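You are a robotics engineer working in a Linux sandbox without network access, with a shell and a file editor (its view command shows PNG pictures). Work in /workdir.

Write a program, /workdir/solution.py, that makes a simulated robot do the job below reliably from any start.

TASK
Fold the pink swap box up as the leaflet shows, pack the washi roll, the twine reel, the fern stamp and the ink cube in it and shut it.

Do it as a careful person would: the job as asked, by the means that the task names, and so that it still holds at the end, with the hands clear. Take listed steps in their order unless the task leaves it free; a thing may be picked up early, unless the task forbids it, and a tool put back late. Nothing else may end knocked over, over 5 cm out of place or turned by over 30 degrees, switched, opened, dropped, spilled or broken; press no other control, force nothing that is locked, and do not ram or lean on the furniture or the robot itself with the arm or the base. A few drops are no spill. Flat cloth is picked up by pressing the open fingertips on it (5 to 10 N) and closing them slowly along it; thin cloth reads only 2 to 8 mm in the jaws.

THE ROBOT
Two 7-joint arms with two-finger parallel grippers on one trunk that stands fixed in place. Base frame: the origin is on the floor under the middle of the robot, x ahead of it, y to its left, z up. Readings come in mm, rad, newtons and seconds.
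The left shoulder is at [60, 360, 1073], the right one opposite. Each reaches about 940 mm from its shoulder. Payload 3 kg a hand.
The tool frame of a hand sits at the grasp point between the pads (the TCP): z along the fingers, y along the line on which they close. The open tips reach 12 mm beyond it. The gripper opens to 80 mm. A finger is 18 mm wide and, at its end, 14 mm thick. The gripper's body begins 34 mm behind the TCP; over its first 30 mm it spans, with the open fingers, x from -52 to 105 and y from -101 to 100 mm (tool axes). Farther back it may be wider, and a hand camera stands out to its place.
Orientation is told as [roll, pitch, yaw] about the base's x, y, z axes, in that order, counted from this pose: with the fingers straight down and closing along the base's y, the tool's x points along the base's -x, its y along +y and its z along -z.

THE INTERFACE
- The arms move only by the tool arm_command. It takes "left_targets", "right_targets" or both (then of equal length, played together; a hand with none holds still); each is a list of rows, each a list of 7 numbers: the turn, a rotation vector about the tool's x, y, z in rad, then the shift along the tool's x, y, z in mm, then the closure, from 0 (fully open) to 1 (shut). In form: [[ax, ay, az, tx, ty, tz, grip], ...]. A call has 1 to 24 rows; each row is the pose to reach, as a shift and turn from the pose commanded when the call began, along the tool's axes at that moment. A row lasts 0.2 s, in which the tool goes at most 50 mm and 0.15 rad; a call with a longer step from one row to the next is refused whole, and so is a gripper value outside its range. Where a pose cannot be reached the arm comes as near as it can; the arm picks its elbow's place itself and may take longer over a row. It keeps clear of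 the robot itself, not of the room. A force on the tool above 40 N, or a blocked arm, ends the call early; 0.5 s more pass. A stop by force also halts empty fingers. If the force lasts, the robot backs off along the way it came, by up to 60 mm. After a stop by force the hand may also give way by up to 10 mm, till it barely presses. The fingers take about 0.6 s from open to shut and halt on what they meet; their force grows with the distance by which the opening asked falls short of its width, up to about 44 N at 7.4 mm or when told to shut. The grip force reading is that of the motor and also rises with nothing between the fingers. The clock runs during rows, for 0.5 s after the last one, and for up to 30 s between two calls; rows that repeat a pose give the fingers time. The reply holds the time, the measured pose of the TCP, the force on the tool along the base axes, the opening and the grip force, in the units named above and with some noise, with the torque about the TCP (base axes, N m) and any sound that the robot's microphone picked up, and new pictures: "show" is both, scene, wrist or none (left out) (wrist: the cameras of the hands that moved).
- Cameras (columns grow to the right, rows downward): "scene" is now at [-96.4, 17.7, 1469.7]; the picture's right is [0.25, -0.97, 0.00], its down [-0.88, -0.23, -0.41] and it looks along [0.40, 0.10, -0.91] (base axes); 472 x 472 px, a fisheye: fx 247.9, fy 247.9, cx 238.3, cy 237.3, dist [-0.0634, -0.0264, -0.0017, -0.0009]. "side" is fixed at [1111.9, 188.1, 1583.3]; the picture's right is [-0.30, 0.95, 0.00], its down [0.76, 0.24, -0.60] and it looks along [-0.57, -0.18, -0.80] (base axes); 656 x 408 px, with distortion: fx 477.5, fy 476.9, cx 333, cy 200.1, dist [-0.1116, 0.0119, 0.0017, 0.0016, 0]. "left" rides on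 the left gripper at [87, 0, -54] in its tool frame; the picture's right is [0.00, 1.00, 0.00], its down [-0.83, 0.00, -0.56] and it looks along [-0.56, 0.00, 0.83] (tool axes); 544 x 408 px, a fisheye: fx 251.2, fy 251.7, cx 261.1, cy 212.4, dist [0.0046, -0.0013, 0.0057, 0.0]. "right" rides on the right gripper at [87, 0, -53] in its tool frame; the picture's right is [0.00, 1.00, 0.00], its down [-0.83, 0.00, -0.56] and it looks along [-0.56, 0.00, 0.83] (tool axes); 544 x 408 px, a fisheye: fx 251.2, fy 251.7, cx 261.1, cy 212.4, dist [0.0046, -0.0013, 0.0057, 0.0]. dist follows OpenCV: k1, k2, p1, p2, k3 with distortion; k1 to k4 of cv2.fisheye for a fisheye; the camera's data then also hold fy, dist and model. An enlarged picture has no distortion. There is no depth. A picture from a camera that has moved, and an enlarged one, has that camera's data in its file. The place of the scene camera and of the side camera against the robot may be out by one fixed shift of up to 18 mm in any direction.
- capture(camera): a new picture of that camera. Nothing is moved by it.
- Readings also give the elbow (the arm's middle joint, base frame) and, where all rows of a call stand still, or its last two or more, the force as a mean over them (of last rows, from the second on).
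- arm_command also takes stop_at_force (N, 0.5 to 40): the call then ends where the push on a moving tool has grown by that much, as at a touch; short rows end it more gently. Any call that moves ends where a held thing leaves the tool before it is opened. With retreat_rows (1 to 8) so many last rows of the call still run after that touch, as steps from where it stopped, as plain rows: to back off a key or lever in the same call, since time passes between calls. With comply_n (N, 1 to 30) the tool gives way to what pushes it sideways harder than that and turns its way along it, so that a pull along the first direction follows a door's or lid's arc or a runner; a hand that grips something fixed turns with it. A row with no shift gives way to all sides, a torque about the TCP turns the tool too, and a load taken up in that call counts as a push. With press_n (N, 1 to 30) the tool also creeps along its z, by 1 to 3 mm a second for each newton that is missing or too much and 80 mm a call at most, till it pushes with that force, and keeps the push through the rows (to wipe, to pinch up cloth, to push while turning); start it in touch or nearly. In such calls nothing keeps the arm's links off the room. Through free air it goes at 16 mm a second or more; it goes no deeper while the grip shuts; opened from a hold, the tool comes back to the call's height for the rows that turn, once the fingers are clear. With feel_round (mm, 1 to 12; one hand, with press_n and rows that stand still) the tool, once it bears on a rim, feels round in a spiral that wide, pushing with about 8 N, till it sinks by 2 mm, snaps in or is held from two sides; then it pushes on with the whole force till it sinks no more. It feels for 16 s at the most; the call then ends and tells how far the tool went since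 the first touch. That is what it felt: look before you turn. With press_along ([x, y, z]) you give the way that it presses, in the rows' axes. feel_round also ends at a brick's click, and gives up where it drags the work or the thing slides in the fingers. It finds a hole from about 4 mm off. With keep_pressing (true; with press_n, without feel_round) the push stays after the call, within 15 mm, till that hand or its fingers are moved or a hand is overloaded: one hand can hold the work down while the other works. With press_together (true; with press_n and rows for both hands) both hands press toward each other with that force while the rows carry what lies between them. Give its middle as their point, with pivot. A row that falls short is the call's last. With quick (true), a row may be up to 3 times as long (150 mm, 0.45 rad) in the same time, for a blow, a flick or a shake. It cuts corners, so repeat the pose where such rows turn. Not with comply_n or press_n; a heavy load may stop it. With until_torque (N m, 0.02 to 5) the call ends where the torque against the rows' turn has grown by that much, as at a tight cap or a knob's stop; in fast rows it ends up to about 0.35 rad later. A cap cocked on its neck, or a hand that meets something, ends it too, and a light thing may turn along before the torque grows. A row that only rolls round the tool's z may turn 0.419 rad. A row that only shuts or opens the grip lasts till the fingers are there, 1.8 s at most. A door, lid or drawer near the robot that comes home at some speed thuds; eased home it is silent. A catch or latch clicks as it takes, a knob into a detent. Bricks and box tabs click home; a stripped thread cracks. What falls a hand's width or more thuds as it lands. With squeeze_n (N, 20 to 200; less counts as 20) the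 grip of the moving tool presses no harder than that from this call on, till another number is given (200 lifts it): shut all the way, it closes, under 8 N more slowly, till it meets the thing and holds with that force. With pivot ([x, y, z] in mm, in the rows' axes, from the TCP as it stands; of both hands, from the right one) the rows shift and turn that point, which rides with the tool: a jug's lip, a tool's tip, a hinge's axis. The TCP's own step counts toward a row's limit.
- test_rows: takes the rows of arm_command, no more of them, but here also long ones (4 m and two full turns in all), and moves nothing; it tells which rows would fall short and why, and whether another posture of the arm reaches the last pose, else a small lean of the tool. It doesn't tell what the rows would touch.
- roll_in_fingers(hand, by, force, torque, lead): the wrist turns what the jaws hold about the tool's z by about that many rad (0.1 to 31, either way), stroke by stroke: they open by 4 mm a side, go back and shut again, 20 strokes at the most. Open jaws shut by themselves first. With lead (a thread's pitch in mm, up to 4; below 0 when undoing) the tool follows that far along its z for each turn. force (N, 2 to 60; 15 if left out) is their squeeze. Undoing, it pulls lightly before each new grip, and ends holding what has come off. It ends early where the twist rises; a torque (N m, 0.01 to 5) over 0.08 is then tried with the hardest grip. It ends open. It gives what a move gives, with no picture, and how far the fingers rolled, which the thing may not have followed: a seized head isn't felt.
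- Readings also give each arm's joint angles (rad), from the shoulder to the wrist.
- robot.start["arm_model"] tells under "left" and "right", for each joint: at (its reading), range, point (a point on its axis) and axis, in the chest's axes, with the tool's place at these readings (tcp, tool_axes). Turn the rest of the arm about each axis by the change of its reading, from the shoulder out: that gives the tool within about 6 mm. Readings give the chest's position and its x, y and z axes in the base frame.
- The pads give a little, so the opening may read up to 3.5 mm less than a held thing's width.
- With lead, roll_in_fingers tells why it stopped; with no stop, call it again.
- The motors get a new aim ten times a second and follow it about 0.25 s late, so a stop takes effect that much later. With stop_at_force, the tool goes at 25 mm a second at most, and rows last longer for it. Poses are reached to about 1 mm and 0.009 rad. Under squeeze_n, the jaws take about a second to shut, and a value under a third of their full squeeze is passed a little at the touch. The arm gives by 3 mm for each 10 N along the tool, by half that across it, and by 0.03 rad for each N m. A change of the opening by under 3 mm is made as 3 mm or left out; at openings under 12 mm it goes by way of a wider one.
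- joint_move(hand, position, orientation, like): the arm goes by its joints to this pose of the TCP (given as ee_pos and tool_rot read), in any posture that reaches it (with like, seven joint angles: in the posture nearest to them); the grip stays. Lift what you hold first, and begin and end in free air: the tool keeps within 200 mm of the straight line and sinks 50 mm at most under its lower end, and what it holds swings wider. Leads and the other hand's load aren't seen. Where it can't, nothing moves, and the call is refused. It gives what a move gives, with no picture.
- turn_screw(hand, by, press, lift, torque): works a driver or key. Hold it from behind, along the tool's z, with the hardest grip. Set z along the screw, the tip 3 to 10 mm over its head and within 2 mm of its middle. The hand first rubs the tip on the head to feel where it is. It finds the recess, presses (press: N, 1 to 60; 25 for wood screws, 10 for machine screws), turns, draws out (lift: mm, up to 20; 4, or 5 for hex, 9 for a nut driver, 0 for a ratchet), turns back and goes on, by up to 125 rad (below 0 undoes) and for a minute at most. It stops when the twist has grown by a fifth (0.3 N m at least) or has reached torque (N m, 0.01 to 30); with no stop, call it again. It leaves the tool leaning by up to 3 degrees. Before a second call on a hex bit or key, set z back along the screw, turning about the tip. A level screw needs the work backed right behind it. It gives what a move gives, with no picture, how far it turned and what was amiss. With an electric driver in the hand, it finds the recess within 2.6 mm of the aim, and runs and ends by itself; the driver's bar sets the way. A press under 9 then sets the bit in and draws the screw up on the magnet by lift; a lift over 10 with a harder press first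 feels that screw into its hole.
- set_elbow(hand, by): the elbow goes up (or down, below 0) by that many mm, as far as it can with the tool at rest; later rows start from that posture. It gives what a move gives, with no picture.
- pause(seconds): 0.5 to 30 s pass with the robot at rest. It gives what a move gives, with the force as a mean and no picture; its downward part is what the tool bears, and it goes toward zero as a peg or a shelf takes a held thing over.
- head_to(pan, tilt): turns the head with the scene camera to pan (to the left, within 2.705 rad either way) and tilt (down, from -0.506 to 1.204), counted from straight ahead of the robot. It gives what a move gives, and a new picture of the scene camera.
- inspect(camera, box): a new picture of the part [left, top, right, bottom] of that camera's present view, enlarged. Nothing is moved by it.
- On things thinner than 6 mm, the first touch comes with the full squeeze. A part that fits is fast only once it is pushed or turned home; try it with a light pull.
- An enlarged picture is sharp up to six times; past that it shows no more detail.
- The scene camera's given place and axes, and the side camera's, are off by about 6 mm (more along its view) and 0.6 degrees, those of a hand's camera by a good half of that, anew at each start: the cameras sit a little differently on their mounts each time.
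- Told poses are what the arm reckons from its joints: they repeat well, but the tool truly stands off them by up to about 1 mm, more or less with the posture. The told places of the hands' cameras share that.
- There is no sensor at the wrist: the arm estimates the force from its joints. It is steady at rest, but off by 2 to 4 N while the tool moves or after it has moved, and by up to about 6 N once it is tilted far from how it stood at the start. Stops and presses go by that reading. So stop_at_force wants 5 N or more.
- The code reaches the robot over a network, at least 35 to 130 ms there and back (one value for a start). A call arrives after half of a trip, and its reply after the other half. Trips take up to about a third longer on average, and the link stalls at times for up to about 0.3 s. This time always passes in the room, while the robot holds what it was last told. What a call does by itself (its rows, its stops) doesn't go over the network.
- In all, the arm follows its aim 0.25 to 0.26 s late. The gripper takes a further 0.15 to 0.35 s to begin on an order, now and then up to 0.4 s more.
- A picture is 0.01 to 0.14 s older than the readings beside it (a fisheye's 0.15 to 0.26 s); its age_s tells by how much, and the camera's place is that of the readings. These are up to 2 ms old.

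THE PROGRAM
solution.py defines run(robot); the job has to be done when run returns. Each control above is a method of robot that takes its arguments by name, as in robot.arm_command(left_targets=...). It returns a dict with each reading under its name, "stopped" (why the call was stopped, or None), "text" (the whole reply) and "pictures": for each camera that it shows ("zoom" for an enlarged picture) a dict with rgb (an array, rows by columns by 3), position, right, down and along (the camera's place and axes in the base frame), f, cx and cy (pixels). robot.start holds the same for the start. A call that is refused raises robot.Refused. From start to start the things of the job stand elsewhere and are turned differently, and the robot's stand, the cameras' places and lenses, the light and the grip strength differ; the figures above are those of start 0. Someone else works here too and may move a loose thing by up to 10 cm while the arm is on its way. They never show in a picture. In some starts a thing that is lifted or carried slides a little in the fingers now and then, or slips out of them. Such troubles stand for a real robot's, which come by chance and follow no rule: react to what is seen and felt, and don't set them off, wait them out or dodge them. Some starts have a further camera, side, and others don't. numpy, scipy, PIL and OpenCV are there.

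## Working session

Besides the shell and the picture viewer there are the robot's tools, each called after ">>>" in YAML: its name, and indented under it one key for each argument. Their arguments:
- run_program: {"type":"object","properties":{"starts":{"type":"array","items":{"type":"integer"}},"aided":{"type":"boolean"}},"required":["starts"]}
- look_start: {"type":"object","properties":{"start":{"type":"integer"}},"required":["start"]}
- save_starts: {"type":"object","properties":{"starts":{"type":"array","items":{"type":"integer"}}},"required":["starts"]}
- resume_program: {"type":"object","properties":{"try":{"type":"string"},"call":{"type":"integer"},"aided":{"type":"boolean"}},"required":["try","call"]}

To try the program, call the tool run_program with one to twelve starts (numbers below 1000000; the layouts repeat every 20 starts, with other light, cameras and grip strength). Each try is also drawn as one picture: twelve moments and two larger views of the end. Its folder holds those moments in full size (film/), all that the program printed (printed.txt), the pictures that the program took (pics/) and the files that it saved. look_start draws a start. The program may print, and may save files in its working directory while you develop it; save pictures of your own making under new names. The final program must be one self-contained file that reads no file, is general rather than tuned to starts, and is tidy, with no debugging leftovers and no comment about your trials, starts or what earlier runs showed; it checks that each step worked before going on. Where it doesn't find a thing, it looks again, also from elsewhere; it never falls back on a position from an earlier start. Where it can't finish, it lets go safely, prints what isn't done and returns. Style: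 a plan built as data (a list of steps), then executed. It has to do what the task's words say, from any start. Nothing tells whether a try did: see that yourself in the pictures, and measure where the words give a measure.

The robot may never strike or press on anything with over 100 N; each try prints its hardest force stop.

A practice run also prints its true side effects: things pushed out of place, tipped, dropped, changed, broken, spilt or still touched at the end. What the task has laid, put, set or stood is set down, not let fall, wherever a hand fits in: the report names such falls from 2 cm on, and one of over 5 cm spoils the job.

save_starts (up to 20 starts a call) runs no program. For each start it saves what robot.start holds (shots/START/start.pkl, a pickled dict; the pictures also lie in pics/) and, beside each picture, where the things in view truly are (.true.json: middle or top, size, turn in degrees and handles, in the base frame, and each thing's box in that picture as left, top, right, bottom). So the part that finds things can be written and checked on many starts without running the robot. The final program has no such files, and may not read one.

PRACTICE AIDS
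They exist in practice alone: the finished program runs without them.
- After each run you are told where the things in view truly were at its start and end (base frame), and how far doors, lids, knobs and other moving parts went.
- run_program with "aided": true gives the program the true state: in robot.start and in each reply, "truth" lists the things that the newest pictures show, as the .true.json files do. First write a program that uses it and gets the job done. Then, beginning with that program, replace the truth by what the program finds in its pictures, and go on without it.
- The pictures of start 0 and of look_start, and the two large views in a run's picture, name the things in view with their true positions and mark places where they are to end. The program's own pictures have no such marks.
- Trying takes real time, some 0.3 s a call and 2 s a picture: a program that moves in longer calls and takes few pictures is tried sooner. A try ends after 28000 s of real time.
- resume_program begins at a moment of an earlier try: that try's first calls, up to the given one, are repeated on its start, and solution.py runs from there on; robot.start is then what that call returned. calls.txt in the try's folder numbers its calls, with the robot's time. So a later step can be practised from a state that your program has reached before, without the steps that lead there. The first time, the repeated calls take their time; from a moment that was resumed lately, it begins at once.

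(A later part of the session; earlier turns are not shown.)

>>> run_program:
  starts: [128,129,131,132]
  aided: true

```text
start 128: the program ran to its end; ended at 1074 s after 629 calls; force stops 0; side effects: none; picture: runs/065_start128/film.png
truly, at the start (base frame, mm): pink swap box middle [650.0, 86.0, 761.0], turned -2.0 degrees; washi roll middle [677.0, -186.0, 774.0], turned -105.0 degrees; pink swap box inside top [650.0, 88.0, 763.0], turned -2.0 degrees; twine reel middle [657.0, -263.0, 779.0], turned -105.0 degrees; fern stamp middle [600.0, -166.0, 775.0], turned -101.0 degrees; ink cube middle [580.0, -243.0, 774.0], turned -110.0 degrees; pink swap box back wall middle [654.0, 187.0, 761.0], turned to -0.0 degrees (shut 90.0, open 0.0); cream goods tray middle [629.0, -214.0, 766.0], turned -105.0 degrees; pink swap box left back ear middle [559.0, 190.0, 761.0], turned to 0.0 degrees (shut 90.0, open 0.0); pink swap box right back ear middle [749.0, 183.0, 761.0], turned to 0.0 degrees (shut 90.0, open 0.0); box leaflet middle [865.0, 250.0, 883.0], turned -90.0 degrees; pink swap box lid middle [658.0, 283.0, 761.0], turned to 0.0 degrees (shut 90.0, open 0.0); pink swap box left side middle [555.0, 90.0, 761.0], turned to 0.0 degrees (shut 90.0, open 0.0); pink swap box right side middle [746.0, 83.0, 761.0], turned to 0.0 degrees (shut 90.0, open 0.0); pink swap box left lid wing middle [572.0, 289.0, 761.0], turned to 0.0 degrees (shut 90.0, open 0.0); pink swap box right lid wing middle [744.0, 282.0, 761.0], turned to 0.0 degrees (shut 90.0, open 0.0)
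truly, at the end (base frame, mm): pink swap box middle [587.0, 137.0, 761.0], turned -4.0 degrees; washi roll middle [558.0, 177.0, 773.0], turned -45.0 degrees; pink swap box inside top [587.0, 139.0, 763.0], turned -4.0 degrees; twine reel middle [618.0, 173.0, 778.0], turned -174.0 degrees; fern stamp middle [614.0, 109.0, 774.0], turned 176.0 degrees; ink cube middle [554.0, 116.0, 773.0], turned 175.0 degrees; pink swap box wall top middle [582.0, 62.0, 804.0], turned to 92.7 degrees (shut 90.0, open 0.0); pink swap box front wall middle [581.0, 58.0, 783.0], turned to 89.3 degrees (shut 90.0, open 0.0); pink swap box inner wall middle [582.0, 65.0, 783.0], turned to 86.4 degrees (shut 90.0, open 0.0); pink swap box left front ear middle [535.0, 65.0, 783.0], turned to 89.5 degrees (shut 90.0, open 0.0); pink swap box right front ear middle [629.0, 58.0, 783.0], turned to 89.5 degrees (shut 90.0, open 0.0); pink swap box lid flap middle [582.0, 72.0, 781.0], turned to 98.4 degrees (shut 90.0, open 0.0); pink swap box lid middle [587.0, 142.0, 801.0], turned to 92.2 degrees (shut 90.0, open 0.0); pink swap box back wall middle [593.0, 216.0, 783.0], turned to 90.6 degrees (shut 90.0, open 0.0); pink swap box left back ear middle [543.0, 216.0, 783.0], turned to 90.0 degrees (shut 90.0, open 0.0); pink swap box right back ear middle [642.0, 209.0, 783.0], turned to 90.0 degrees (shut 90.0, open 0.0)
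truly, parts that move: pink swap box back wall turns from 90 (shut) to 0 (open) degrees: -0 at the start, -1.1 to 90.6 on the way, 90.6 at the end; pink swap box left back ear turns from 90 (shut) to 0 (open) degrees: 0 at the start, -11.7 to 152.5 on the way, 90 at the end; pink swap box right back ear turns from 90 (shut) to 0 (open) degrees: 0 at the start, -13.6 to 151.2 on the way, 90 at the end; pink swap box lid turns from 90 (shut) to 0 (open) degrees: 0 at the start, -0.4 to 92.2 on the way, 92.2 at the end; pink swap box left side turns from 90 (shut) to 0 (open) degrees: 0 at the start, 0 to 140 on the way, 89.5 at the end; pink swap box right side turns from 90 (shut) to 0 (open) degrees: 0 at the start, 0 to 140.9 on the way, 89.4 at the end; pink swap box left lid wing turns from 90 (shut) to 0 (open) degrees: 0 at the start, 0 to 109.2 on the way, 87.4 at the end; pink swap box right lid wing turns from 90 (shut) to 0 (open) degrees: 0 at the start, 0 to 101.5 on the way, 87.4 at the end
The box is folded, packed and shut.

start 129: the program ran to its end; ended at 522 s after 298 calls; force stops 1, the hardest at 40 N; side effects: none; picture: runs/065_start129/film.png
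truly, at the start (base frame, mm): pink swap box middle [530.0, 88.0, 761.0], turned 18.0 degrees; washi roll middle [533.0, -227.0, 774.0], turned -176.0 degrees; pink swap box inside top [529.0, 89.0, 763.0], turned 18.0 degrees; twine reel middle [454.0, -233.0, 779.0], turned -176.0 degrees; fern stamp middle [527.0, -147.0, 775.0], turned -172.0 degrees; ink cube middle [448.0, -153.0, 774.0], turned 179.0 degrees; pink swap box back wall middle [499.0, 184.0, 761.0], turned to -0.0 degrees (shut 90.0, open 0.0); pink swap box right side middle [621.0, 116.0, 761.0], turned to 0.0 degrees (shut 90.0, open 0.0); pink swap box right back ear middle [591.0, 212.0, 761.0], turned to 0.0 degrees (shut 90.0, open 0.0); pink swap box left side middle [439.0, 59.0, 761.0], turned to 0.0 degrees (shut 90.0, open 0.0); pink swap box front wall middle [560.0, -9.0, 761.0], turned to -0.0 degrees (shut 90.0, open 0.0); pink swap box left back ear middle [409.0, 154.0, 761.0], turned to 0.0 degrees (shut 90.0, open 0.0); pink swap box right front ear middle [652.0, 18.0, 761.0], turned to -0.0 degrees (shut 90.0, open 0.0); pink swap box wall top middle [568.0, -32.0, 761.0], turned to -0.0 degrees (shut 90.0, open 0.0); box leaflet middle [765.0, 250.0, 883.0], turned -90.0 degrees; pink swap box left front ear middle [470.0, -39.0, 761.0], turned to -0.0 degrees (shut 90.0, open 0.0)
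truly, at the end (base frame, mm): pink swap box middle [446.0, 172.0, 762.0], turned 0.0 degrees; washi roll middle [533.0, -227.0, 774.0], turned -176.0 degrees; pink swap box inside top [446.0, 174.0, 763.0], turned 0.0 degrees; twine reel middle [454.0, -233.0, 779.0], turned -176.0 degrees; fern stamp middle [527.0, -147.0, 775.0], turned -172.0 degrees; ink cube middle [448.0, -153.0, 774.0], turned 179.0 degrees; pink swap box inner wall middle [446.0, 50.0, 817.0], turned to 0.9 degrees (shut 90.0, open 0.0); pink swap box left front ear middle [398.0, 95.0, 785.0], turned to 87.7 degrees (shut 90.0, open 0.0); pink swap box wall top middle [446.0, 62.0, 796.0], turned to 14.3 degrees (shut 90.0, open 0.0); pink swap box front wall middle [446.0, 78.0, 777.0], turned to 46.1 degrees (shut 90.0, open 0.0); pink swap box right back ear middle [498.0, 249.0, 786.0], turned to 87.7 degrees (shut 90.0, open 0.0); pink swap box left side middle [370.0, 172.0, 783.0], turned to 86.0 degrees (shut 90.0, open 0.0); pink swap box right front ear middle [496.0, 96.0, 786.0], turned to 87.8 degrees (shut 90.0, open 0.0); pink swap box left back ear middle [395.0, 248.0, 785.0], turned to 90.4 degrees (shut 90.0, open 0.0); pink swap box right side middle [523.0, 172.0, 783.0], turned to 83.1 degrees (shut 90.0, open 0.0); pink swap box back wall middle [446.0, 273.0, 761.0], turned to -0.0 degrees (shut 90.0, open 0.0)
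truly, parts that move: pink swap box back wall turns from 90 (shut) to 0 (open) degrees: -0 at the start, -1.1 to 0.6 on the way, -0 at the end; pink swap box right side turns from 90 (shut) to 0 (open) degrees: 0 at the start, 0 to 139 on the way, 83.1 at the end; pink swap box right back ear turns from 90 (shut) to 0 (open) degrees: 0 at the start, -9.7 to 152.9 on the way, 87.7 at the end; pink swap box left side turns from 90 (shut) to 0 (open) degrees: 0 at the start, 0 to 143.6 on the way, 86 at the end; pink swap box front wall turns from 90 (shut) to 0 (open) degrees: -0 at the start, -0 to 90.6 on the way, 46.1 at the end; pink swap box left back ear turns from 90 (shut) to 0 (open) degrees: 0 at the start, -21.3 to 153.8 on the way, 90.4 at the end; pink swap box right front ear turns from 90 (shut) to 0 (open) degrees: -0 at the start, -9.8 to 150.2 on the way, 87.8 at the end; pink swap box wall top turns from 90 (shut) to 0 (open) degrees: -0 at the start, -0 to 36.3 on the way, 14.3 at the end
Trouble in "fold the near side up": stopped in row 14 (left hand): the force on the tool passed its limit at 40 N (the readings are from after the stop); the commanded pose is now the measured one
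Trouble in "raise the front wall": a pose is out of reach
Cannot go on: a pose is out of reach
Not done: raise the front wall; roll the front wall over; press its tabs home; raise the back wall; fold the far wing in; fold the tuck in; fold the near wing in; pack the washi roll; pack the twine reel; pack the fern stamp; pack the ink cube; slide the box into place; press the front wall level again; bring the lid over, wings inside; shut the lid, tuck inside

start 131: the program ran to its end; ended at 527 s after 298 calls; force stops 0; side effects: none; picture: runs/065_start131/film.png
truly, at the start (base frame, mm): pink swap box middle [555.0, 222.0, 761.0], turned -7.0 degrees; washi roll middle [569.0, -139.0, 774.0], turned -112.0 degrees; pink swap box inside top [555.0, 223.0, 763.0], turned -7.0 degrees; twine reel middle [538.0, -213.0, 779.0], turned -112.0 degrees; fern stamp middle [495.0, -108.0, 775.0], turned -108.0 degrees; ink cube middle [464.0, -182.0, 774.0], turned -117.0 degrees; box leaflet middle [755.0, 238.0, 883.0], turned -90.0 degrees; pink swap box right side middle [649.0, 210.0, 761.0], turned to 0.0 degrees (shut 90.0, open 0.0); pink swap box right back ear middle [662.0, 309.0, 761.0], turned to 0.0 degrees (shut 90.0, open 0.0); pink swap box back wall middle [567.0, 322.0, 761.0], turned to -0.0 degrees (shut 90.0, open 0.0); pink swap box right front ear middle [636.0, 108.0, 761.0], turned to -0.0 degrees (shut 90.0, open 0.0); pink swap box front wall middle [542.0, 122.0, 761.0], turned to -0.0 degrees (shut 90.0, open 0.0); pink swap box right lid wing middle [665.0, 408.0, 761.0], turned to 0.0 degrees (shut 90.0, open 0.0); pink swap box wall top middle [539.0, 97.0, 761.0], turned to 0.0 degrees (shut 90.0, open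 0.0); pink swap box left side middle [460.0, 233.0, 761.0], turned to 0.0 degrees (shut 90.0, open 0.0); pink swap box lid middle [579.0, 416.0, 761.0], turned to 0.0 degrees (shut 90.0, open 0.0)
truly, at the end (base frame, mm): pink swap box middle [448.0, 172.0, 762.0], turned -1.0 degrees; washi roll middle [569.0, -139.0, 774.0], turned -112.0 degrees; pink swap box inside top [448.0, 174.0, 763.0], turned -1.0 degrees; twine reel middle [538.0, -213.0, 779.0], turned -112.0 degrees; fern stamp middle [495.0, -108.0, 775.0], turned -108.0 degrees; ink cube middle [464.0, -182.0, 774.0], turned -117.0 degrees; pink swap box inner wall middle [445.0, 44.0, 813.0], turned to 0.9 degrees (shut 90.0, open 0.0); pink swap box left front ear middle [396.0, 96.0, 786.0], turned to 87.3 degrees (shut 90.0, open 0.0); pink swap box wall top middle [445.0, 61.0, 795.0], turned to 0.8 degrees (shut 90.0, open 0.0); pink swap box right back ear middle [501.0, 247.0, 785.0], turned to 88.2 degrees (shut 90.0, open 0.0); pink swap box front wall middle [446.0, 78.0, 777.0], turned to 46.2 degrees (shut 90.0, open 0.0); pink swap box left back ear middle [397.0, 251.0, 786.0], turned to 84.9 degrees (shut 90.0, open 0.0); pink swap box right side middle [524.0, 170.0, 783.0], turned to 83.8 degrees (shut 90.0, open 0.0); pink swap box left side middle [371.0, 173.0, 783.0], turned to 82.9 degrees (shut 90.0, open 0.0); pink swap box right front ear middle [495.0, 94.0, 786.0], turned to 86.3 degrees (shut 90.0, open 0.0); pink swap box back wall middle [450.0, 273.0, 761.0], turned to -0.0 degrees (shut 90.0, open 0.0)
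truly, parts that move: pink swap box right side turns from 90 (shut) to 0 (open) degrees: 0 at the start, 0 to 140.2 on the way, 83.8 at the end; pink swap box right back ear turns from 90 (shut) to 0 (open) degrees: 0 at the start, -12.3 to 152.9 on the way, 88.2 at the end; pink swap box back wall turns from 90 (shut) to 0 (open) degrees: -0 at the start, -1.1 to 0.1 on the way, -0 at the end; pink swap box right front ear turns from 90 (shut) to 0 (open) degrees: -0 at the start, -12.3 to 148.3 on the way, 86.3 at the end; pink swap box front wall turns from 90 (shut) to 0 (open) degrees: -0 at the start, -0 to 90.7 on the way, 46.2 at the end; pink swap box right lid wing turns from 90 (shut) to 0 (open) degrees: 0 at the start, 0 to 0.2 on the way, 0.2 at the end; pink swap box wall top turns from 90 (shut) to 0 (open) degrees: 0 at the start, 0 to 13.9 on the way, 0.8 at the end; pink swap box left side turns from 90 (shut) to 0 (open) degrees: 0 at the start, 0 to 138.9 on the way, 82.9 at the end
Trouble in "raise the front wall": a pose is out of reach
Cannot go on: a pose is out of reach
Not done: raise the front wall; roll the front wall over; press its tabs home; raise the back wall; fold the far wing in; fold the tuck in; fold the near wing in; pack the washi roll; pack the twine reel; pack the fern stamp; pack the ink cube; slide the box into place; press the front wall level again; bring the lid over, wings inside; shut the lid, tuck inside

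start 132: the program ran to its end; ended at 130 s after 80 calls; force stops 1, the hardest at 40 N; side effects: none; picture: runs/065_start132/film.png
truly, at the start (base frame, mm): pink swap box middle [612.0, 49.0, 761.0], turned -1.0 degrees; washi roll middle [563.0, -224.0, 774.0], turned -5.0 degrees; pink swap box inside top [612.0, 51.0, 763.0], turned -1.0 degrees; twine reel middle [643.0, -230.0, 779.0], turned -5.0 degrees; fern stamp middle [557.0, -303.0, 775.0], turned -1.0 degrees; ink cube middle [637.0, -310.0, 774.0], turned -10.0 degrees; pink swap box back wall middle [614.0, 150.0, 761.0], turned to -0.0 degrees (shut 90.0, open 0.0); pink swap box left back ear middle [519.0, 151.0, 761.0], turned to 0.0 degrees (shut 90.0, open 0.0); pink swap box lid middle [617.0, 245.0, 761.0], turned to 0.0 degrees (shut 90.0, open 0.0); box leaflet middle [805.0, 209.0, 883.0], turned -89.0 degrees; pink swap box left lid wing middle [531.0, 250.0, 761.0], turned to 0.0 degrees (shut 90.0, open 0.0); pink swap box right back ear middle [710.0, 147.0, 761.0], turned to 0.0 degrees (shut 90.0, open 0.0); pink swap box left side middle [516.0, 51.0, 761.0], turned to 0.0 degrees (shut 90.0, open 0.0); pink swap box right lid wing middle [703.0, 246.0, 761.0], turned to 0.0 degrees (shut 90.0, open 0.0); pink swap box right side middle [708.0, 47.0, 761.0], turned to 0.0 degrees (shut 90.0, open 0.0); pink swap box lid flap middle [619.0, 336.0, 761.0], turned to 0.0 degrees (shut 90.0, open 0.0)
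truly, at the end (base frame, mm): pink swap box middle [613.0, 48.0, 761.0], turned -1.0 degrees; washi roll middle [563.0, -224.0, 774.0], turned -5.0 degrees; pink swap box inside top [613.0, 50.0, 763.0], turned -1.0 degrees; twine reel middle [643.0, -230.0, 779.0], turned -5.0 degrees; fern stamp middle [557.0, -303.0, 775.0], turned -1.0 degrees; ink cube middle [637.0, -310.0, 774.0], turned -10.0 degrees; cream goods tray middle [600.0, -267.0, 766.0], turned -5.0 degrees; pink swap box back wall middle [616.0, 149.0, 761.0], turned to -0.0 degrees (shut 90.0, open 0.0); pink swap box right side middle [709.0, 46.0, 762.0], turned to 0.0 degrees (shut 90.0, open 0.0); pink swap box left side middle [518.0, 50.0, 762.0], turned to 0.0 degrees (shut 90.0, open 0.0); pink swap box inner wall middle [610.0, -102.0, 762.0], turned to -0.0 degrees (shut 90.0, open 0.0); pink swap box right back ear middle [711.0, 146.0, 762.0], turned to 0.0 degrees (shut 90.0, open 0.0); pink swap box front wall middle [611.0, -53.0, 762.0], turned to 0.0 degrees (shut 90.0, open 0.0); pink swap box left back ear middle [520.0, 150.0, 762.0], turned to 0.0 degrees (shut 90.0, open 0.0); pink swap box wall top middle [610.0, -78.0, 762.0], turned to -0.0 degrees (shut 90.0, open 0.0); pink swap box right front ear middle [706.0, -57.0, 762.0], turned to 0.0 degrees (shut 90.0, open 0.0)
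truly, parts that move: pink swap box back wall turns from 90 (shut) to 0 (open) degrees: -0 at the start, -0 to -0 on the way, -0 at the end; pink swap box left back ear turns from 90 (shut) to 0 (open) degrees: 0 at the start, 0 to 0 on the way, 0 at the end; pink swap box lid turns from 90 (shut) to 0 (open) degrees: 0 at the start, 0 to 0 on the way, 0 at the end; pink swap box left lid wing turns from 90 (shut) to 0 (open) degrees: 0 at the start, 0 to 0 on the way, 0 at the end; pink swap box right back ear turns from 90 (shut) to 0 (open) degrees: 0 at the start, 0 to 0 on the way, 0 at the end; pink swap box left side turns from 90 (shut) to 0 (open) degrees: 0 at the start, 0 to 0 on the way, 0 at the end; pink swap box right lid wing turns from 90 (shut) to 0 (open) degrees: 0 at the start, 0 to 0 on the way, 0 at the end; pink swap box right side turns from 90 (shut) to 0 (open) degrees: 0 at the start, 0 to 0 on the way, 0 at the end
Trouble in "find the blank and the table": stopped in row 4 (left hand): the force on the tool passed its limit at 40 N (the readings are from after the stop); the commanded pose is now the measured one
Trouble in "find the blank and the table": the card is not where the hand was to hold it
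Trouble in "find the blank and the table": the card is not where the hand was to hold it
Not done: find the blank and the table; find the goods; fold the far side up; fold the near side up; fold the front ears in; fold the back ears in; square the sides; raise the front wall; roll the front wall over; press its tabs home; raise the back wall; fold the far wing in; fold the tuck in; fold the near wing in; pack the washi roll; pack the twine reel; pack the fern stamp; pack the ink cube; slide the box into place; press the front wall level again; bring the lid over, wings inside; shut the lid, tuck inside
```

```bash
cd /workdir/runs; for s in 129 131; do echo "### $s"; grep -E "!!" -B3 065_start$s/log.txt | cut -c1-330; tail -9 065_start$s/trace.txt | cut -c1-200; done; echo "### 132"; cut -c1-300 065_start132/log.txt; sed -n 1,200p 065_start132/trace.txt | grep -A4 -B5 -m1 "its limit" | cut -c1-170;  grep "survey" 065_start132/trace.txt | tail -6 | cut -c1-170
```

```text
### 129
   v6 [445.1 170.3  -1.1] [ 1.1 -0.7 -0.4] fit 0.96 1s 
   v7 [440.6 173.    1.6] [0.7 0.  0.1] fit 0.97 3s far_side=83 far_front_ear=1(-0) far_back_ear=1(-0)
204 fold the near side up
   !! fold_flap 1157 ['stopped in row 14 (left hand): the force on the tool passed its limit '] [0.18, 0.41, 0.12, 2.36, 0.09, 0.65, -2.87] [0.53, 0.57, 0.56, 2.2, -1.48, 0.7, -0.88]
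Trouble in "fold the near side up": stopped in row 14 (left hand): the force on the tool passed its limit at 40 N (the readings are from after the stop); the commanded pose is now the measured one
   !! let_go 949 ['right hand out of reach, approached as far as the arm can: row 3 (row 3: the arm would meet the other arm; short by 8.0 mm and 0.0 rad)'] [0.19, 0.42, 0.12, 2.36, 0.09, 0.65, -2.87] [0.46, 0.4, 0.64, 2.26, -1.29, 0.69, -1.04]
--
465 raise the front wall
465 bring the front over the table's edge
   v14 [444.9 171.1   0.3] [ 0.9  0.1 -0.4] fit 0.96 1s 
   !! raise_front_wall 1229 ['right hand out of reach, approached as far as the arm can: row 8 (row 8: the arm would meet the other arm; short by 5.0 mm and 0.0 rad)'] [-0.21, 0.4, 0.52, 2.56, 0.94, 0.21, -2.22] [0.19, 0.92, 0.94, 1.69, 2.38, -0.56, -3.35]
Trouble in "raise the front wall": a pose is out of reach
   !! let_go 949 ['right hand out of reach, approached as far as the arm can: row 3 (row 3: joint 6, 7 at its end (1 is at the shoulder); short by 28.0 mm and 0.017 rad)'] [-0.21, 0.4, 0.52, 2.56, 0.94, 0.21, -2.22] [0.28, 0.74, 0.76, 1.66, 2.79, -0.57, -3.64]
The right hand could not rise: a pose is out of reach
   !! stand_back 925 ['right hand out of reach, approached as far as the arm can: row 1 (row 1: joint 6, 7 at its end (1 is at the shoulder); short by 21.0 mm and 0.0 rad)'] [-0.22, -0.11, 0.48, 2.64, 0.76, 0.64, -1.93] [0.27, 0.72, 0.78, 1.68, 2.79, -0.57, -3.63]
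Cannot go on: a pose is out of reach
   !! let_go 949 ['right hand out of reach, approached as far as the arm can: row 1 (row 1: joint 6, 7 at its end (1 is at the shoulder); short by 11.0 mm and 0.017 rad)'] [-0.22, -0.11, 0.48, 2.64, 0.76, 0.64, -1.93] [0.25, 0.69, 0.79, 1.7, 2.79, -0.57, -3.62]
508.5 raise_front_wall:1226 r [ -65.3 -190.2  -18.4] F[1.  1.2 2.7] w0.0 
509.5 raise_front_wall:1227 r [ -66.2 -173.5  -18.3] F[-1.9  1.1 -0.1] w0.0 
514.4 raise_front_wall:1228 r [-35.1 -86.8  83.3] F[-0.5 -1.6  1.5] w0.0 
516.6 raise_front_wall:1229 r [-35.6 -55.2  69.7] F[-1.4 -1.5  4.9] w0.0 right hand out of reach, approached as far as the arm can: row 8 (row 8: the arm would meet the other arm; short by 5.0 mm and 
517.8 let_go:949 r [-37.1 -56.1 120.5] F[-1.2  0.8  1.7] w0.0 right hand out of reach, approached as far as the arm can: row 3 (row 3: joint 6, 7 at its end (1 is at the shoulder); short by 28.0 mm an
519.5 let_go:949 l [ 20.2  44.7 143.3] F[-1.4  2.2 -1.7] w59.7 
520.4 stand_back:925 l [ 20.2  44.7 149.8] F[-2.   1.2 -1.3] w59.7 
521.2 stand_back:925 r [-37.8 -57.6 129.4] F[-0.7  1.   0.7] w0.0 right hand out of reach, approached as far as the arm can: row 1 (row 1: joint 6, 7 at its end (1 is at the shoulder); short by 21.0 m
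521.9 let_go:949 r [-39.  -57.9 138.7] F[-0.7  0.4  1.6] w0.0 right hand out of reach, approached as far as the arm can: row 1 (row 1: joint 6, 7 at its end (1 is at the shoulder); short by 11.0 mm an
### 131
466 raise the front wall
466 bring the front over the table's edge
   v14 [445.6 169.4  -0.9] [-0.4 -1.6 -0.2] fit 0.95 1s 
   !! raise_front_wall 1229 ['right hand out of reach, approached as far as the arm can: row 5 (row 5: the arm would meet the other arm; short by 6.0 mm and 0.0 rad)'] [0.95, 0.43, -0.59, 2.49, 1.4, 0.59, -2.48] [0.13, 0.89, 1.0, 1.76, 2.32, -0.58, -3.27]
Trouble in "raise the front wall": a pose is out of reach
   !! let_go 949 ['right hand out of reach, approached as far as the arm can: row 3 (row 3: joint 6, 7 at its end (1 is at the shoulder); short by 21.0 mm and 0.0 rad)'] [0.95, 0.43, -0.59, 2.49, 1.4, 0.59, -2.48] [0.25, 0.7, 0.77, 1.7, 2.81, -0.57, -3.64]
The right hand could not rise: a pose is out of reach
   !! stand_back 925 ['right hand out of reach, approached as far as the arm can: row 1 (row 1: joint 5, 6, 7 at its end (1 is at the shoulder); short by 12.0 mm and 0.017 rad)'] [0.99, -0.13, -0.74, 2.66, 0.55, 0.56, -1.8] [0.24, 0.67, 0.78, 1.72, 2.82, -0.57, -3.63]
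512.5 raise_front_wall:1226 r [ -64.  -189.9  -18.6] F[-0.1 -0.9  1.3] w0.0 
513.5 raise_front_wall:1227 r [ -64.4 -172.8  -18.5] F[-0.3  0.1  1.4] w0.0 
518.5 raise_front_wall:1228 r [-35.7 -86.3  83.1] F[-1.3 -1.1  1.3] w0.0 
520.1 raise_front_wall:1229 r [-35.7 -67.5  81.1] F[-2.7 -2.8  2. ] w0.0 right hand out of reach, approached as far as the arm can: row 5 (row 5: the arm would meet the other arm; short by 6.0 mm and 
522.0 let_go:949 r [-36.6 -67.6 128.7] F[-0.4 -0.9 -0.5] w0.0 right hand out of reach, approached as far as the arm can: row 3 (row 3: joint 6, 7 at its end (1 is at the shoulder); short by 21.0 mm an
524.0 let_go:949 l [ 20.4  45.7 143.6] F[ 0.4  1.5 -1.3] w60.1 
525.0 stand_back:925 l [ 20.5  45.2 150.2] F[ 0.3  0.7 -1. ] w60.1 
525.8 stand_back:925 r [-38.1 -67.7 138.2] F[-1.9 -2.   1.2] w0.0 right hand out of reach, approached as far as the arm can: row 1 (row 1: joint 5, 6, 7 at its end (1 is at the shoulder); short by 12.
527.0 let_go:949 r [-38.7 -68.1 148.9] F[-0.7 -0.4  1.9] w0.0 
### 132
0 find the blank and the table
   calib from [ 8.   6.2 -1. ] err [0.8 1.1 0.3] z 750.2 [ 0.2 -6.2 10.3  0.4 -0.   0. ] [-3.4 -4.9  5.9  0.2 -0.4  0.3] [ 3.7  6.6 14.7 -0.3  0.2  0.4]
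   !! survey 1014 ['stopped in row 4 (left hand): the force on the tool passed its limit a'] [0.41, 0.71, 0.07, 1.86, -0.09, 0.58, 0.51] [-0.04, 0.29, 0.31, 2.15, -0.13, 0.72, -1.2]
Trouble in "find the blank and the table": stopped in row 4 (left hand): the force on the tool passed its limit at 40 N (the readings are from after the stop); the commanded pose is now the measured one
   calib from [ 8.   1.2 -1. ] err [0.8 0.9 0.2] z 750.4 [ 0.7 -6.3 10.2  0.4  0.   0. ] [-4.3 -5.4  5.8  0.3 -0.5  0.3] [ 4.1  7.1 15.  -0.3  0.3  0.4]
Trouble in "find the blank and the table": the card is not where the hand was to hold it
   calib from [ 7.   2.2 -1. ] err [0.7 1.4 0.3] z 748.4 [ 0.6 -7.6 11.8  0.5  0.   0.1] [-4.4 -6.6  7.4  0.3 -0.5  0.3] [ 4.6  8.3 16.5 -0.3  0.3  0.4]
Trouble in "find the blank and the table": the card is not where the hand was to hold it
Not done: find the blank and the table; find the goods; fold the far side up; fold the near side up; fold the front ears in; fold the back ears in; square the sides; raise the front wall; roll the front wall over; press its tabs home; raise the back wall; fold the far wing in; fold the tuck in; fold
24.7 survey:1008 r [-27.2 -56.4 200. ] F[2.2 0.5 1.5] w80.0 
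28.4 survey:1008 r [   7.6 -175.2  179.6] F[0.5 2.  0.7] w80.0 
31.7 survey:1013 r [   0.3 -259.8  149.4] F[1.2 1.2 1.8] w80.0 
35.3 survey:1014 l [ 10.4  19.3 150.4] F[-1.1 -1.3 -0.5] w80.0 
36.6 survey:1014 l [10.4 19.9 57.8] F[-0.6 -2.   0.4] w80.0 
38.3 survey:1014 l [10.6 20.  13.3] F[-1.6 -0.4  0.7] w80.0 stopped in row 4 (left hand): the force on the tool passed its limit a
40.1 let_go:949 l [ 10.   19.7 150.6] F[2.2 0.  1.2] w80.0 
42.5 survey:1008 r [  -1.1 -260.2  179.8] F[1.2 1.8 1.2] w80.0 
44.7 survey:1008 r [ -77.5 -293.6  200. ] F[2.  0.9 1.3] w80.0 
45.8 survey:1008 l [  3.1  19.2 179.6] F[ 1.2 -0.2  0.9] w80.0 
118.6 survey:1013 r [  -0.2 -260.5  150.8] F[1.1 2.5 1.2] w80.0 
122.2 survey:1014 l [  8.9  19.2 149.9] F[ 0.1 -0.8  0. ] w80.0 
123.6 survey:1014 l [ 8.8 19.5 58.4] F[ 0.8 -1.1 -0.1] w80.0 
125.0 survey:1014 l [10.4 19.7 15.1] F[-2.3  1.5 14.1] w79.8 
126.1 survey:1014 l [10.3 19.5 15.1] F[ 1.3 -0.3  3. ] w80.0 stopped in row 2 (left hand): the force on the tool changed by as much
128.0 survey:1014 l [10.4 19.7 15. ] F[-1.3  1.2 10.2] w79.8 
```

```bash
cd /workdir/runs; grep -B12 -A4 -m1 "its limit" 065_start129/trace.txt | cut -c1-170; sed -n 1150,1159p 065_start129/solution.py; cat ../arm.py | head -70; sed -n 1,60p ../fake.py | cut -c1-220
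```

```text
204.0 stand_back:927 r [  -1.  -179.3  159.5] F[-1.7 -0.1  1.1] w80.0 
== fold the near side up
210.5 fold_flap:1144 r [-144.2 -129.6  150. ] F[-1.4 -1.9  0.6] w0.0 
211.7 fold_flap:1144 r [-143.9 -129.9   90.1] F[-1.5 -1.4  0.3] w0.0 
216.0 fold_flap:1145 l [ 29.4  38.  149.3] F[ 0.9  1.4 -0.6] w68.0 
217.1 fold_flap:1145 l [29.2 37.9 59.6] F[0.7 1.1 0. ] w68.0 
218.5 fold_flap:1145 l [30.4 37.2 10.1] F[-0.3  1.9  0.7] w68.0 
220.0 fold_flap:1145 l [30.2 37.2  5.9] F[-0.4  0.6  0.2] w68.0 stopped in row 5 (left hand): the force on the tool changed by as much
222.0 fold_flap:1145 l [30.4 37.1  5.5] F[-7.6  2.9 22.2] w68.0 
223.1 fold_flap:1146 r [-134.6  -56.5   23. ] F[-1.2 -2.5  1.1] w0.0 
224.4 fold_flap:1147 r [-134.8  -56.3  -22. ] F[ 0.6 -2.   2.1] w0.0 
225.4 fold_flap:1152 r [-117.6  -56.   -22.4] F[-2.  -0.8  0.7] w0.0 
228.7 fold_flap:1157 r [-94.2 -56.4  26. ] F[-2.5 -1.1 -1. ] w0.0 stopped in row 14 (left hand): the force on the tool passed its limit 
229.9 let_go:949 r [-93.9 -56.1  92.7] F[-1.  -0.9  0.9] w0.0 right hand out of reach, approached as far as the arm can: row 3 (row 3: the arm would meet the other arm; s
231.6 let_go:949 l [ 33.5  36.8 149.7] F[ 0.2  0.1 -1.9] w68.0 
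232.8 stand_back:925 r [-94.  -56.2 149.9] F[-0.8 -2.2 -0.8] w0.0 
236.3 stand_back:927 l [ 39.5 240.3 160.5] F[ 0.9  1.2 -1. ] w80.0 
        tilt = turn(*turn(z=job.sight.edge_yaw) @ (0, -flap.rock, 0))
        arms.go(holder, level.turned(tilt, vec(job.sight.edge_at(y), y, job.sight.table)), swing=2.3, dwell=2)
    job.go(hand, under, start, step=10)
    if flap.rock:
        arms.go(holder, level, swing=1.7, dwell=2)
        arms.bear(holder, 22)
    top = flap.fold_to + 6 * job.attempt
    arms.go(hand, *map(on_flap, span(30 if flap.rock else 0, top, 10)), step=6, dwell=2)
    arms.pause(flap.seconds + 5 * job.attempt)
    arms.go(hand, *map(on_flap, span(top, 0.35 * top, 20)), step=15)
import pickle,numpy as np
from lib1 import *
AM=pickle.load(open('/workdir/shots/0/start.pkl','rb'))['arm_model']
C=V(0,0,1073.1)
import os; SW=dict(zip(('left','right'),map(float,os.environ.get('SW','4,-3').split(','))))
def fk(h,q):
    m=AM[h]; R=np.eye(3); t=np.zeros(3); P=[];A=[]
    for i in range(7):
        p=V(*m['point'][i]); a=V(*m['axis'][i]); a/=np.linalg.norm(a)
        P.append(R@p+t+C); A.append(R@a)
        Q=Rot.from_rotvec(a*(q[i]-m['at'][i])).as_matrix()
        t=t+R@(p-Q@p); R=R@Q
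    return V(*P),V(*A),R@V(*m['tcp'])+t+C,R@V(*m['tool_axes']).T
def ik(h,p,R,q,it=30,qn=None,k=0.0):
    q=V(*q); rg=V(*AM[h]['range'])
    for _ in range(it):
        P,A,x,Rx=fk(h,q); e=np.r_[(p-x)/300,Rot.from_matrix(R@Rx.T).as_rotvec()]
        J=np.r_[np.cross(A,x-P).T/300,A.T]; Ji=J.T@np.linalg.inv(J@J.T+1e-4*np.eye(6))
        d=Ji@e
        if qn is not None: d+=k*(np.eye(7)-Ji@J)@(qn-q)
        q=np.clip(q+d*min(1,0.3/(abs(d).max()+1e-9)),rg[:,0],rg[:,1])
        if qn is None and abs(e).max()<1e-4: break
    P,A,x,Rx=fk(h,q)
    return q,np.linalg.norm(p-x)+300*Rot.from_matrix(R@Rx.T).magnitude()
def hand_spheres(w=0):
    S=[]
    for y in np.linspace(-86,86,13):
        S+=[(0,y,-50,15,'body'),(0,y,-72,19,'body'),(0,y,-98,20,'body')]
    for s in(-1,1): S+=[(0,s*(w/2+6.7),5,8,'finger'),(0,s*(w/2+12),-10,9,'finger'),(0,s*(w/2+16),-25,10,'finger')]
    S+=[(-40,y,z,13,'lbox') for y in(-6,6) for z in(-54,-74)]+[(93,0,-66,23,'cam'),(60,0,-82,8,'cam')]
    S+=[(0,0,z,45,'wrist') for z in(-150,-175,-200,-225,-250)]+[(0,60,-135,28,'knob'),(0,-60,-125,12,'knob')]
    return S
def spheres(h,q,w=0):
    P,A,x,R=fk(h,q); S=[(*(x+R@V(*s[:3])),s[3],s[4]) for s in hand_spheres(w)]
    W=P[5]; E=P[3]; j7=x-207*R[:,2]
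    S+=[(*(W+A[5]*d),50,'j6') for d in(-45,-20,0,20,45)]+[(*(W+(j7-W)*.5),48,'l6')]
    back=A[4]*np.sign(A[4]@(E-W))
    S+=[(*(W+back*d+A[5]*s*o),r,'fore') for d,o,r in((50,55,35),(100,50,32),(150,45,32),(200,25,40),(250,0,58),(300,0,58)) for s in(-1,1)]
    S+=[(*(E+A[3]*d),60,'elbow') for d in(-50,0,50)]
    S+=[(*(P[1]+A[1]*d),60,'shoulder') for d in(-70,-35,0,35,70)]+[(*(P[1]+(P[2]-P[1])*t),60,'upper') for t in(.25,.5,.75,1)]+[(*(P[1]-V(0,0,d)),65,'base') for d in(60,120,180,240)]
    return S
def gap(qL,qR,wL=0,wR=0):
    a=spheres('left',qL,wL); b=spheres('right',qR,wR)
    X=V(*[s[:4] for s in a]);Y=V(*[s[:4] for s in b])
    d=np.linalg.norm(X[:,None,:3]-Y[None,:,:3],axis=2)-X[:,None,3]-Y[None,:,3]
    i,j=np.unravel_index(d.argmin(),d.shape); return round(d[i,j]),a[i][4],b[j][4]
def swivel(P):
    S=P[1];W=P[5];E=P[3]; u=(W-S)/np.linalg.norm(W-S); e=(E-S)-((E-S)@u)*u; z=V(0,0,1)-u[2]*u; z/=np.linalg.norm(z); y=np.cross(z,u)
    return np.arctan2(e@y,e@z),u,e
def ik7(h,p,R,q,sw=0.):
    q=V(*q); rg=V(*AM[h]['range'])
    for _ in range(40):
        P,A,x,Rx=fk(h,q); e=np.r_[(p-x)/300,Rot.from_matrix(R@Rx.T).as_rotvec()]
        J=np.r_[np.cross(A,x-P).T/300,A.T]; Ji=J.T@np.linalg.inv(J@J.T+1e-5*np.eye(6)); d=Ji@e
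        n=np.linalg.svd(J)[2][-1]; s0=swivel(P)[0]; ds=(swivel(fk(h,q+1e-3*n)[0])[0]-s0)/1e-3
        es=sw-s0; d+=n*np.clip(es*ds/(ds*ds+1e-3),-.2,.2)
        q=q+d*min(1,0.3/(abs(d).max()+1e-9))
        if abs(e).max()<1e-4 and abs(es)<2e-3: break
    P,A,x,Rx=fk(h,q)
    return q,np.linalg.norm(p-x)+300*Rot.from_matrix(R@Rx.T).magnitude(),np.minimum(q-rg[:,0],rg[:,1]-q).min()
def iks(h,p,R,q):
    best=None
    for sw in (4 if h=='left' else -3,12,-12,24,-24):
        r=ik7(h,p,R,q,sw*D)
        if best is None or r[2]>best[2]+.03: best=r
        if best[2]>0.03: break
    return best[:2]
def iks(h,p,R,q):
    q=V(*q); rg=V(*AM[h]['range']); sw=SW[h]*D
    def cost(q):
from arm import *
import traceback
class Fake:
    """kinematic stand-in: reports clearances between the arms and to joint limits"""
    def __init__(s,box=(550,170),q=None,verbose=False):
        s.q=q or {h:V(*AM[h]['at']) for h in AM}; s.cmd={h:fk(h,s.q[h])[2:] for h in AM}; s.w={h:80. for h in AM}; s.t=0; s.box=box; s.verbose=verbose
        s.start=s.reply()
    def reply(s,stopped=None):
        r=dict(stopped=stopped,text='t:',t=s.t,pictures={},truth=[dict(name='pink swap box',centre=[*s.box,761],yaw=0,tilt=0)])
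        for h in AM:
            p,R=s.cmd[h]; r[h+'_ee_pos']=p; r[h+'_tool_rot']=Rot.from_matrix(R@R0.T).as_euler('xyz'); r[h+'_width']=s.w[h]; r[h+'_contact_force']=[0,0,0]; r[h+'_joint angles']=s.q[h]; r[h+'_grasp_force']=0
        return r
    def arm_command(s,left_targets=None,right_targets=None,**kw):
        T={h:t for h,t in(('left',left_targets),('right',right_targets)) if t}; c0=dict(s.cmd); worst=(999,); err=0; lim=(9,); stopped=None; low=(999,)
        for i in range(len(next(iter(T.values())))):
            moved=False
            for h in T:
                r=T[h][i]; p,R=c0[h]; new=(p+R@V(*r[3:6]),R@Rot.from_rotvec(r[:3]).as_matrix()); s.w[h]=80*(1-r[6])
                if i and np.allclose(new[0],s.cmd[h][0]) and np.allclose(new[1],s.cmd[h][1]): continue
                moved=True; s.cmd[h]=new
                s.q[h],e=iks(h,*s.cmd[h],s.q[h]); err=max(err,e); rg=V(*AM[h]['range']); m=np.minimum(s.q[h]-rg[:,0],rg[:,1]-s.q[h]); lim=min(lim,(round(float(m.min()),2),h,int(m.argmin())+1))
                for x in spheres(h,s.q[h],s.w[h]):
                    if x[4]!='finger' and x[0]+x[3]>s.box[0]-40: low=min(low,(round(x[2]-x[3]-760),h,x[4]))
                if 'stop_at_force' in kw and (s.cmd[h][0]+12*s.cmd[h][1][:,2])[2]<763.5: stopped='as much as'
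            if moved: worst=min(worst,gap(s.q['left'],s.q['right'],s.w['left'],s.w['right']))
            s.t+=.2
            if stopped: break
        s.t+=.5
        bad=worst[0]<50 or err>2 or lim[0]<0.04 or low[0]<20
        if bad or s.verbose:
            fr=[f for f in traceback.extract_stack() if 'steps' in f.filename or f.filename=='<stdin>'][-1]
            print(f"   {fr.name}:{fr.lineno}",'/'.join(T),'gap',worst,'err',round(err),'lim',lim,'low',low,*(['\n      ',np.round(s.q['left'],2),np.round(s.q['right'],2)] if s.verbose else []))
        return s.reply(stopped)
    def pause(s,seconds): s.t+=seconds; return s.reply()
    def capture(s,camera): return s.reply()
def fakebot(edge,Y=170,**k):
    b=Bot(Fake((edge+40,Y),**k)); b.zoom=lambda *a,**k:None; b.say=lambda *a,**k:None; b.frame(); return b
```

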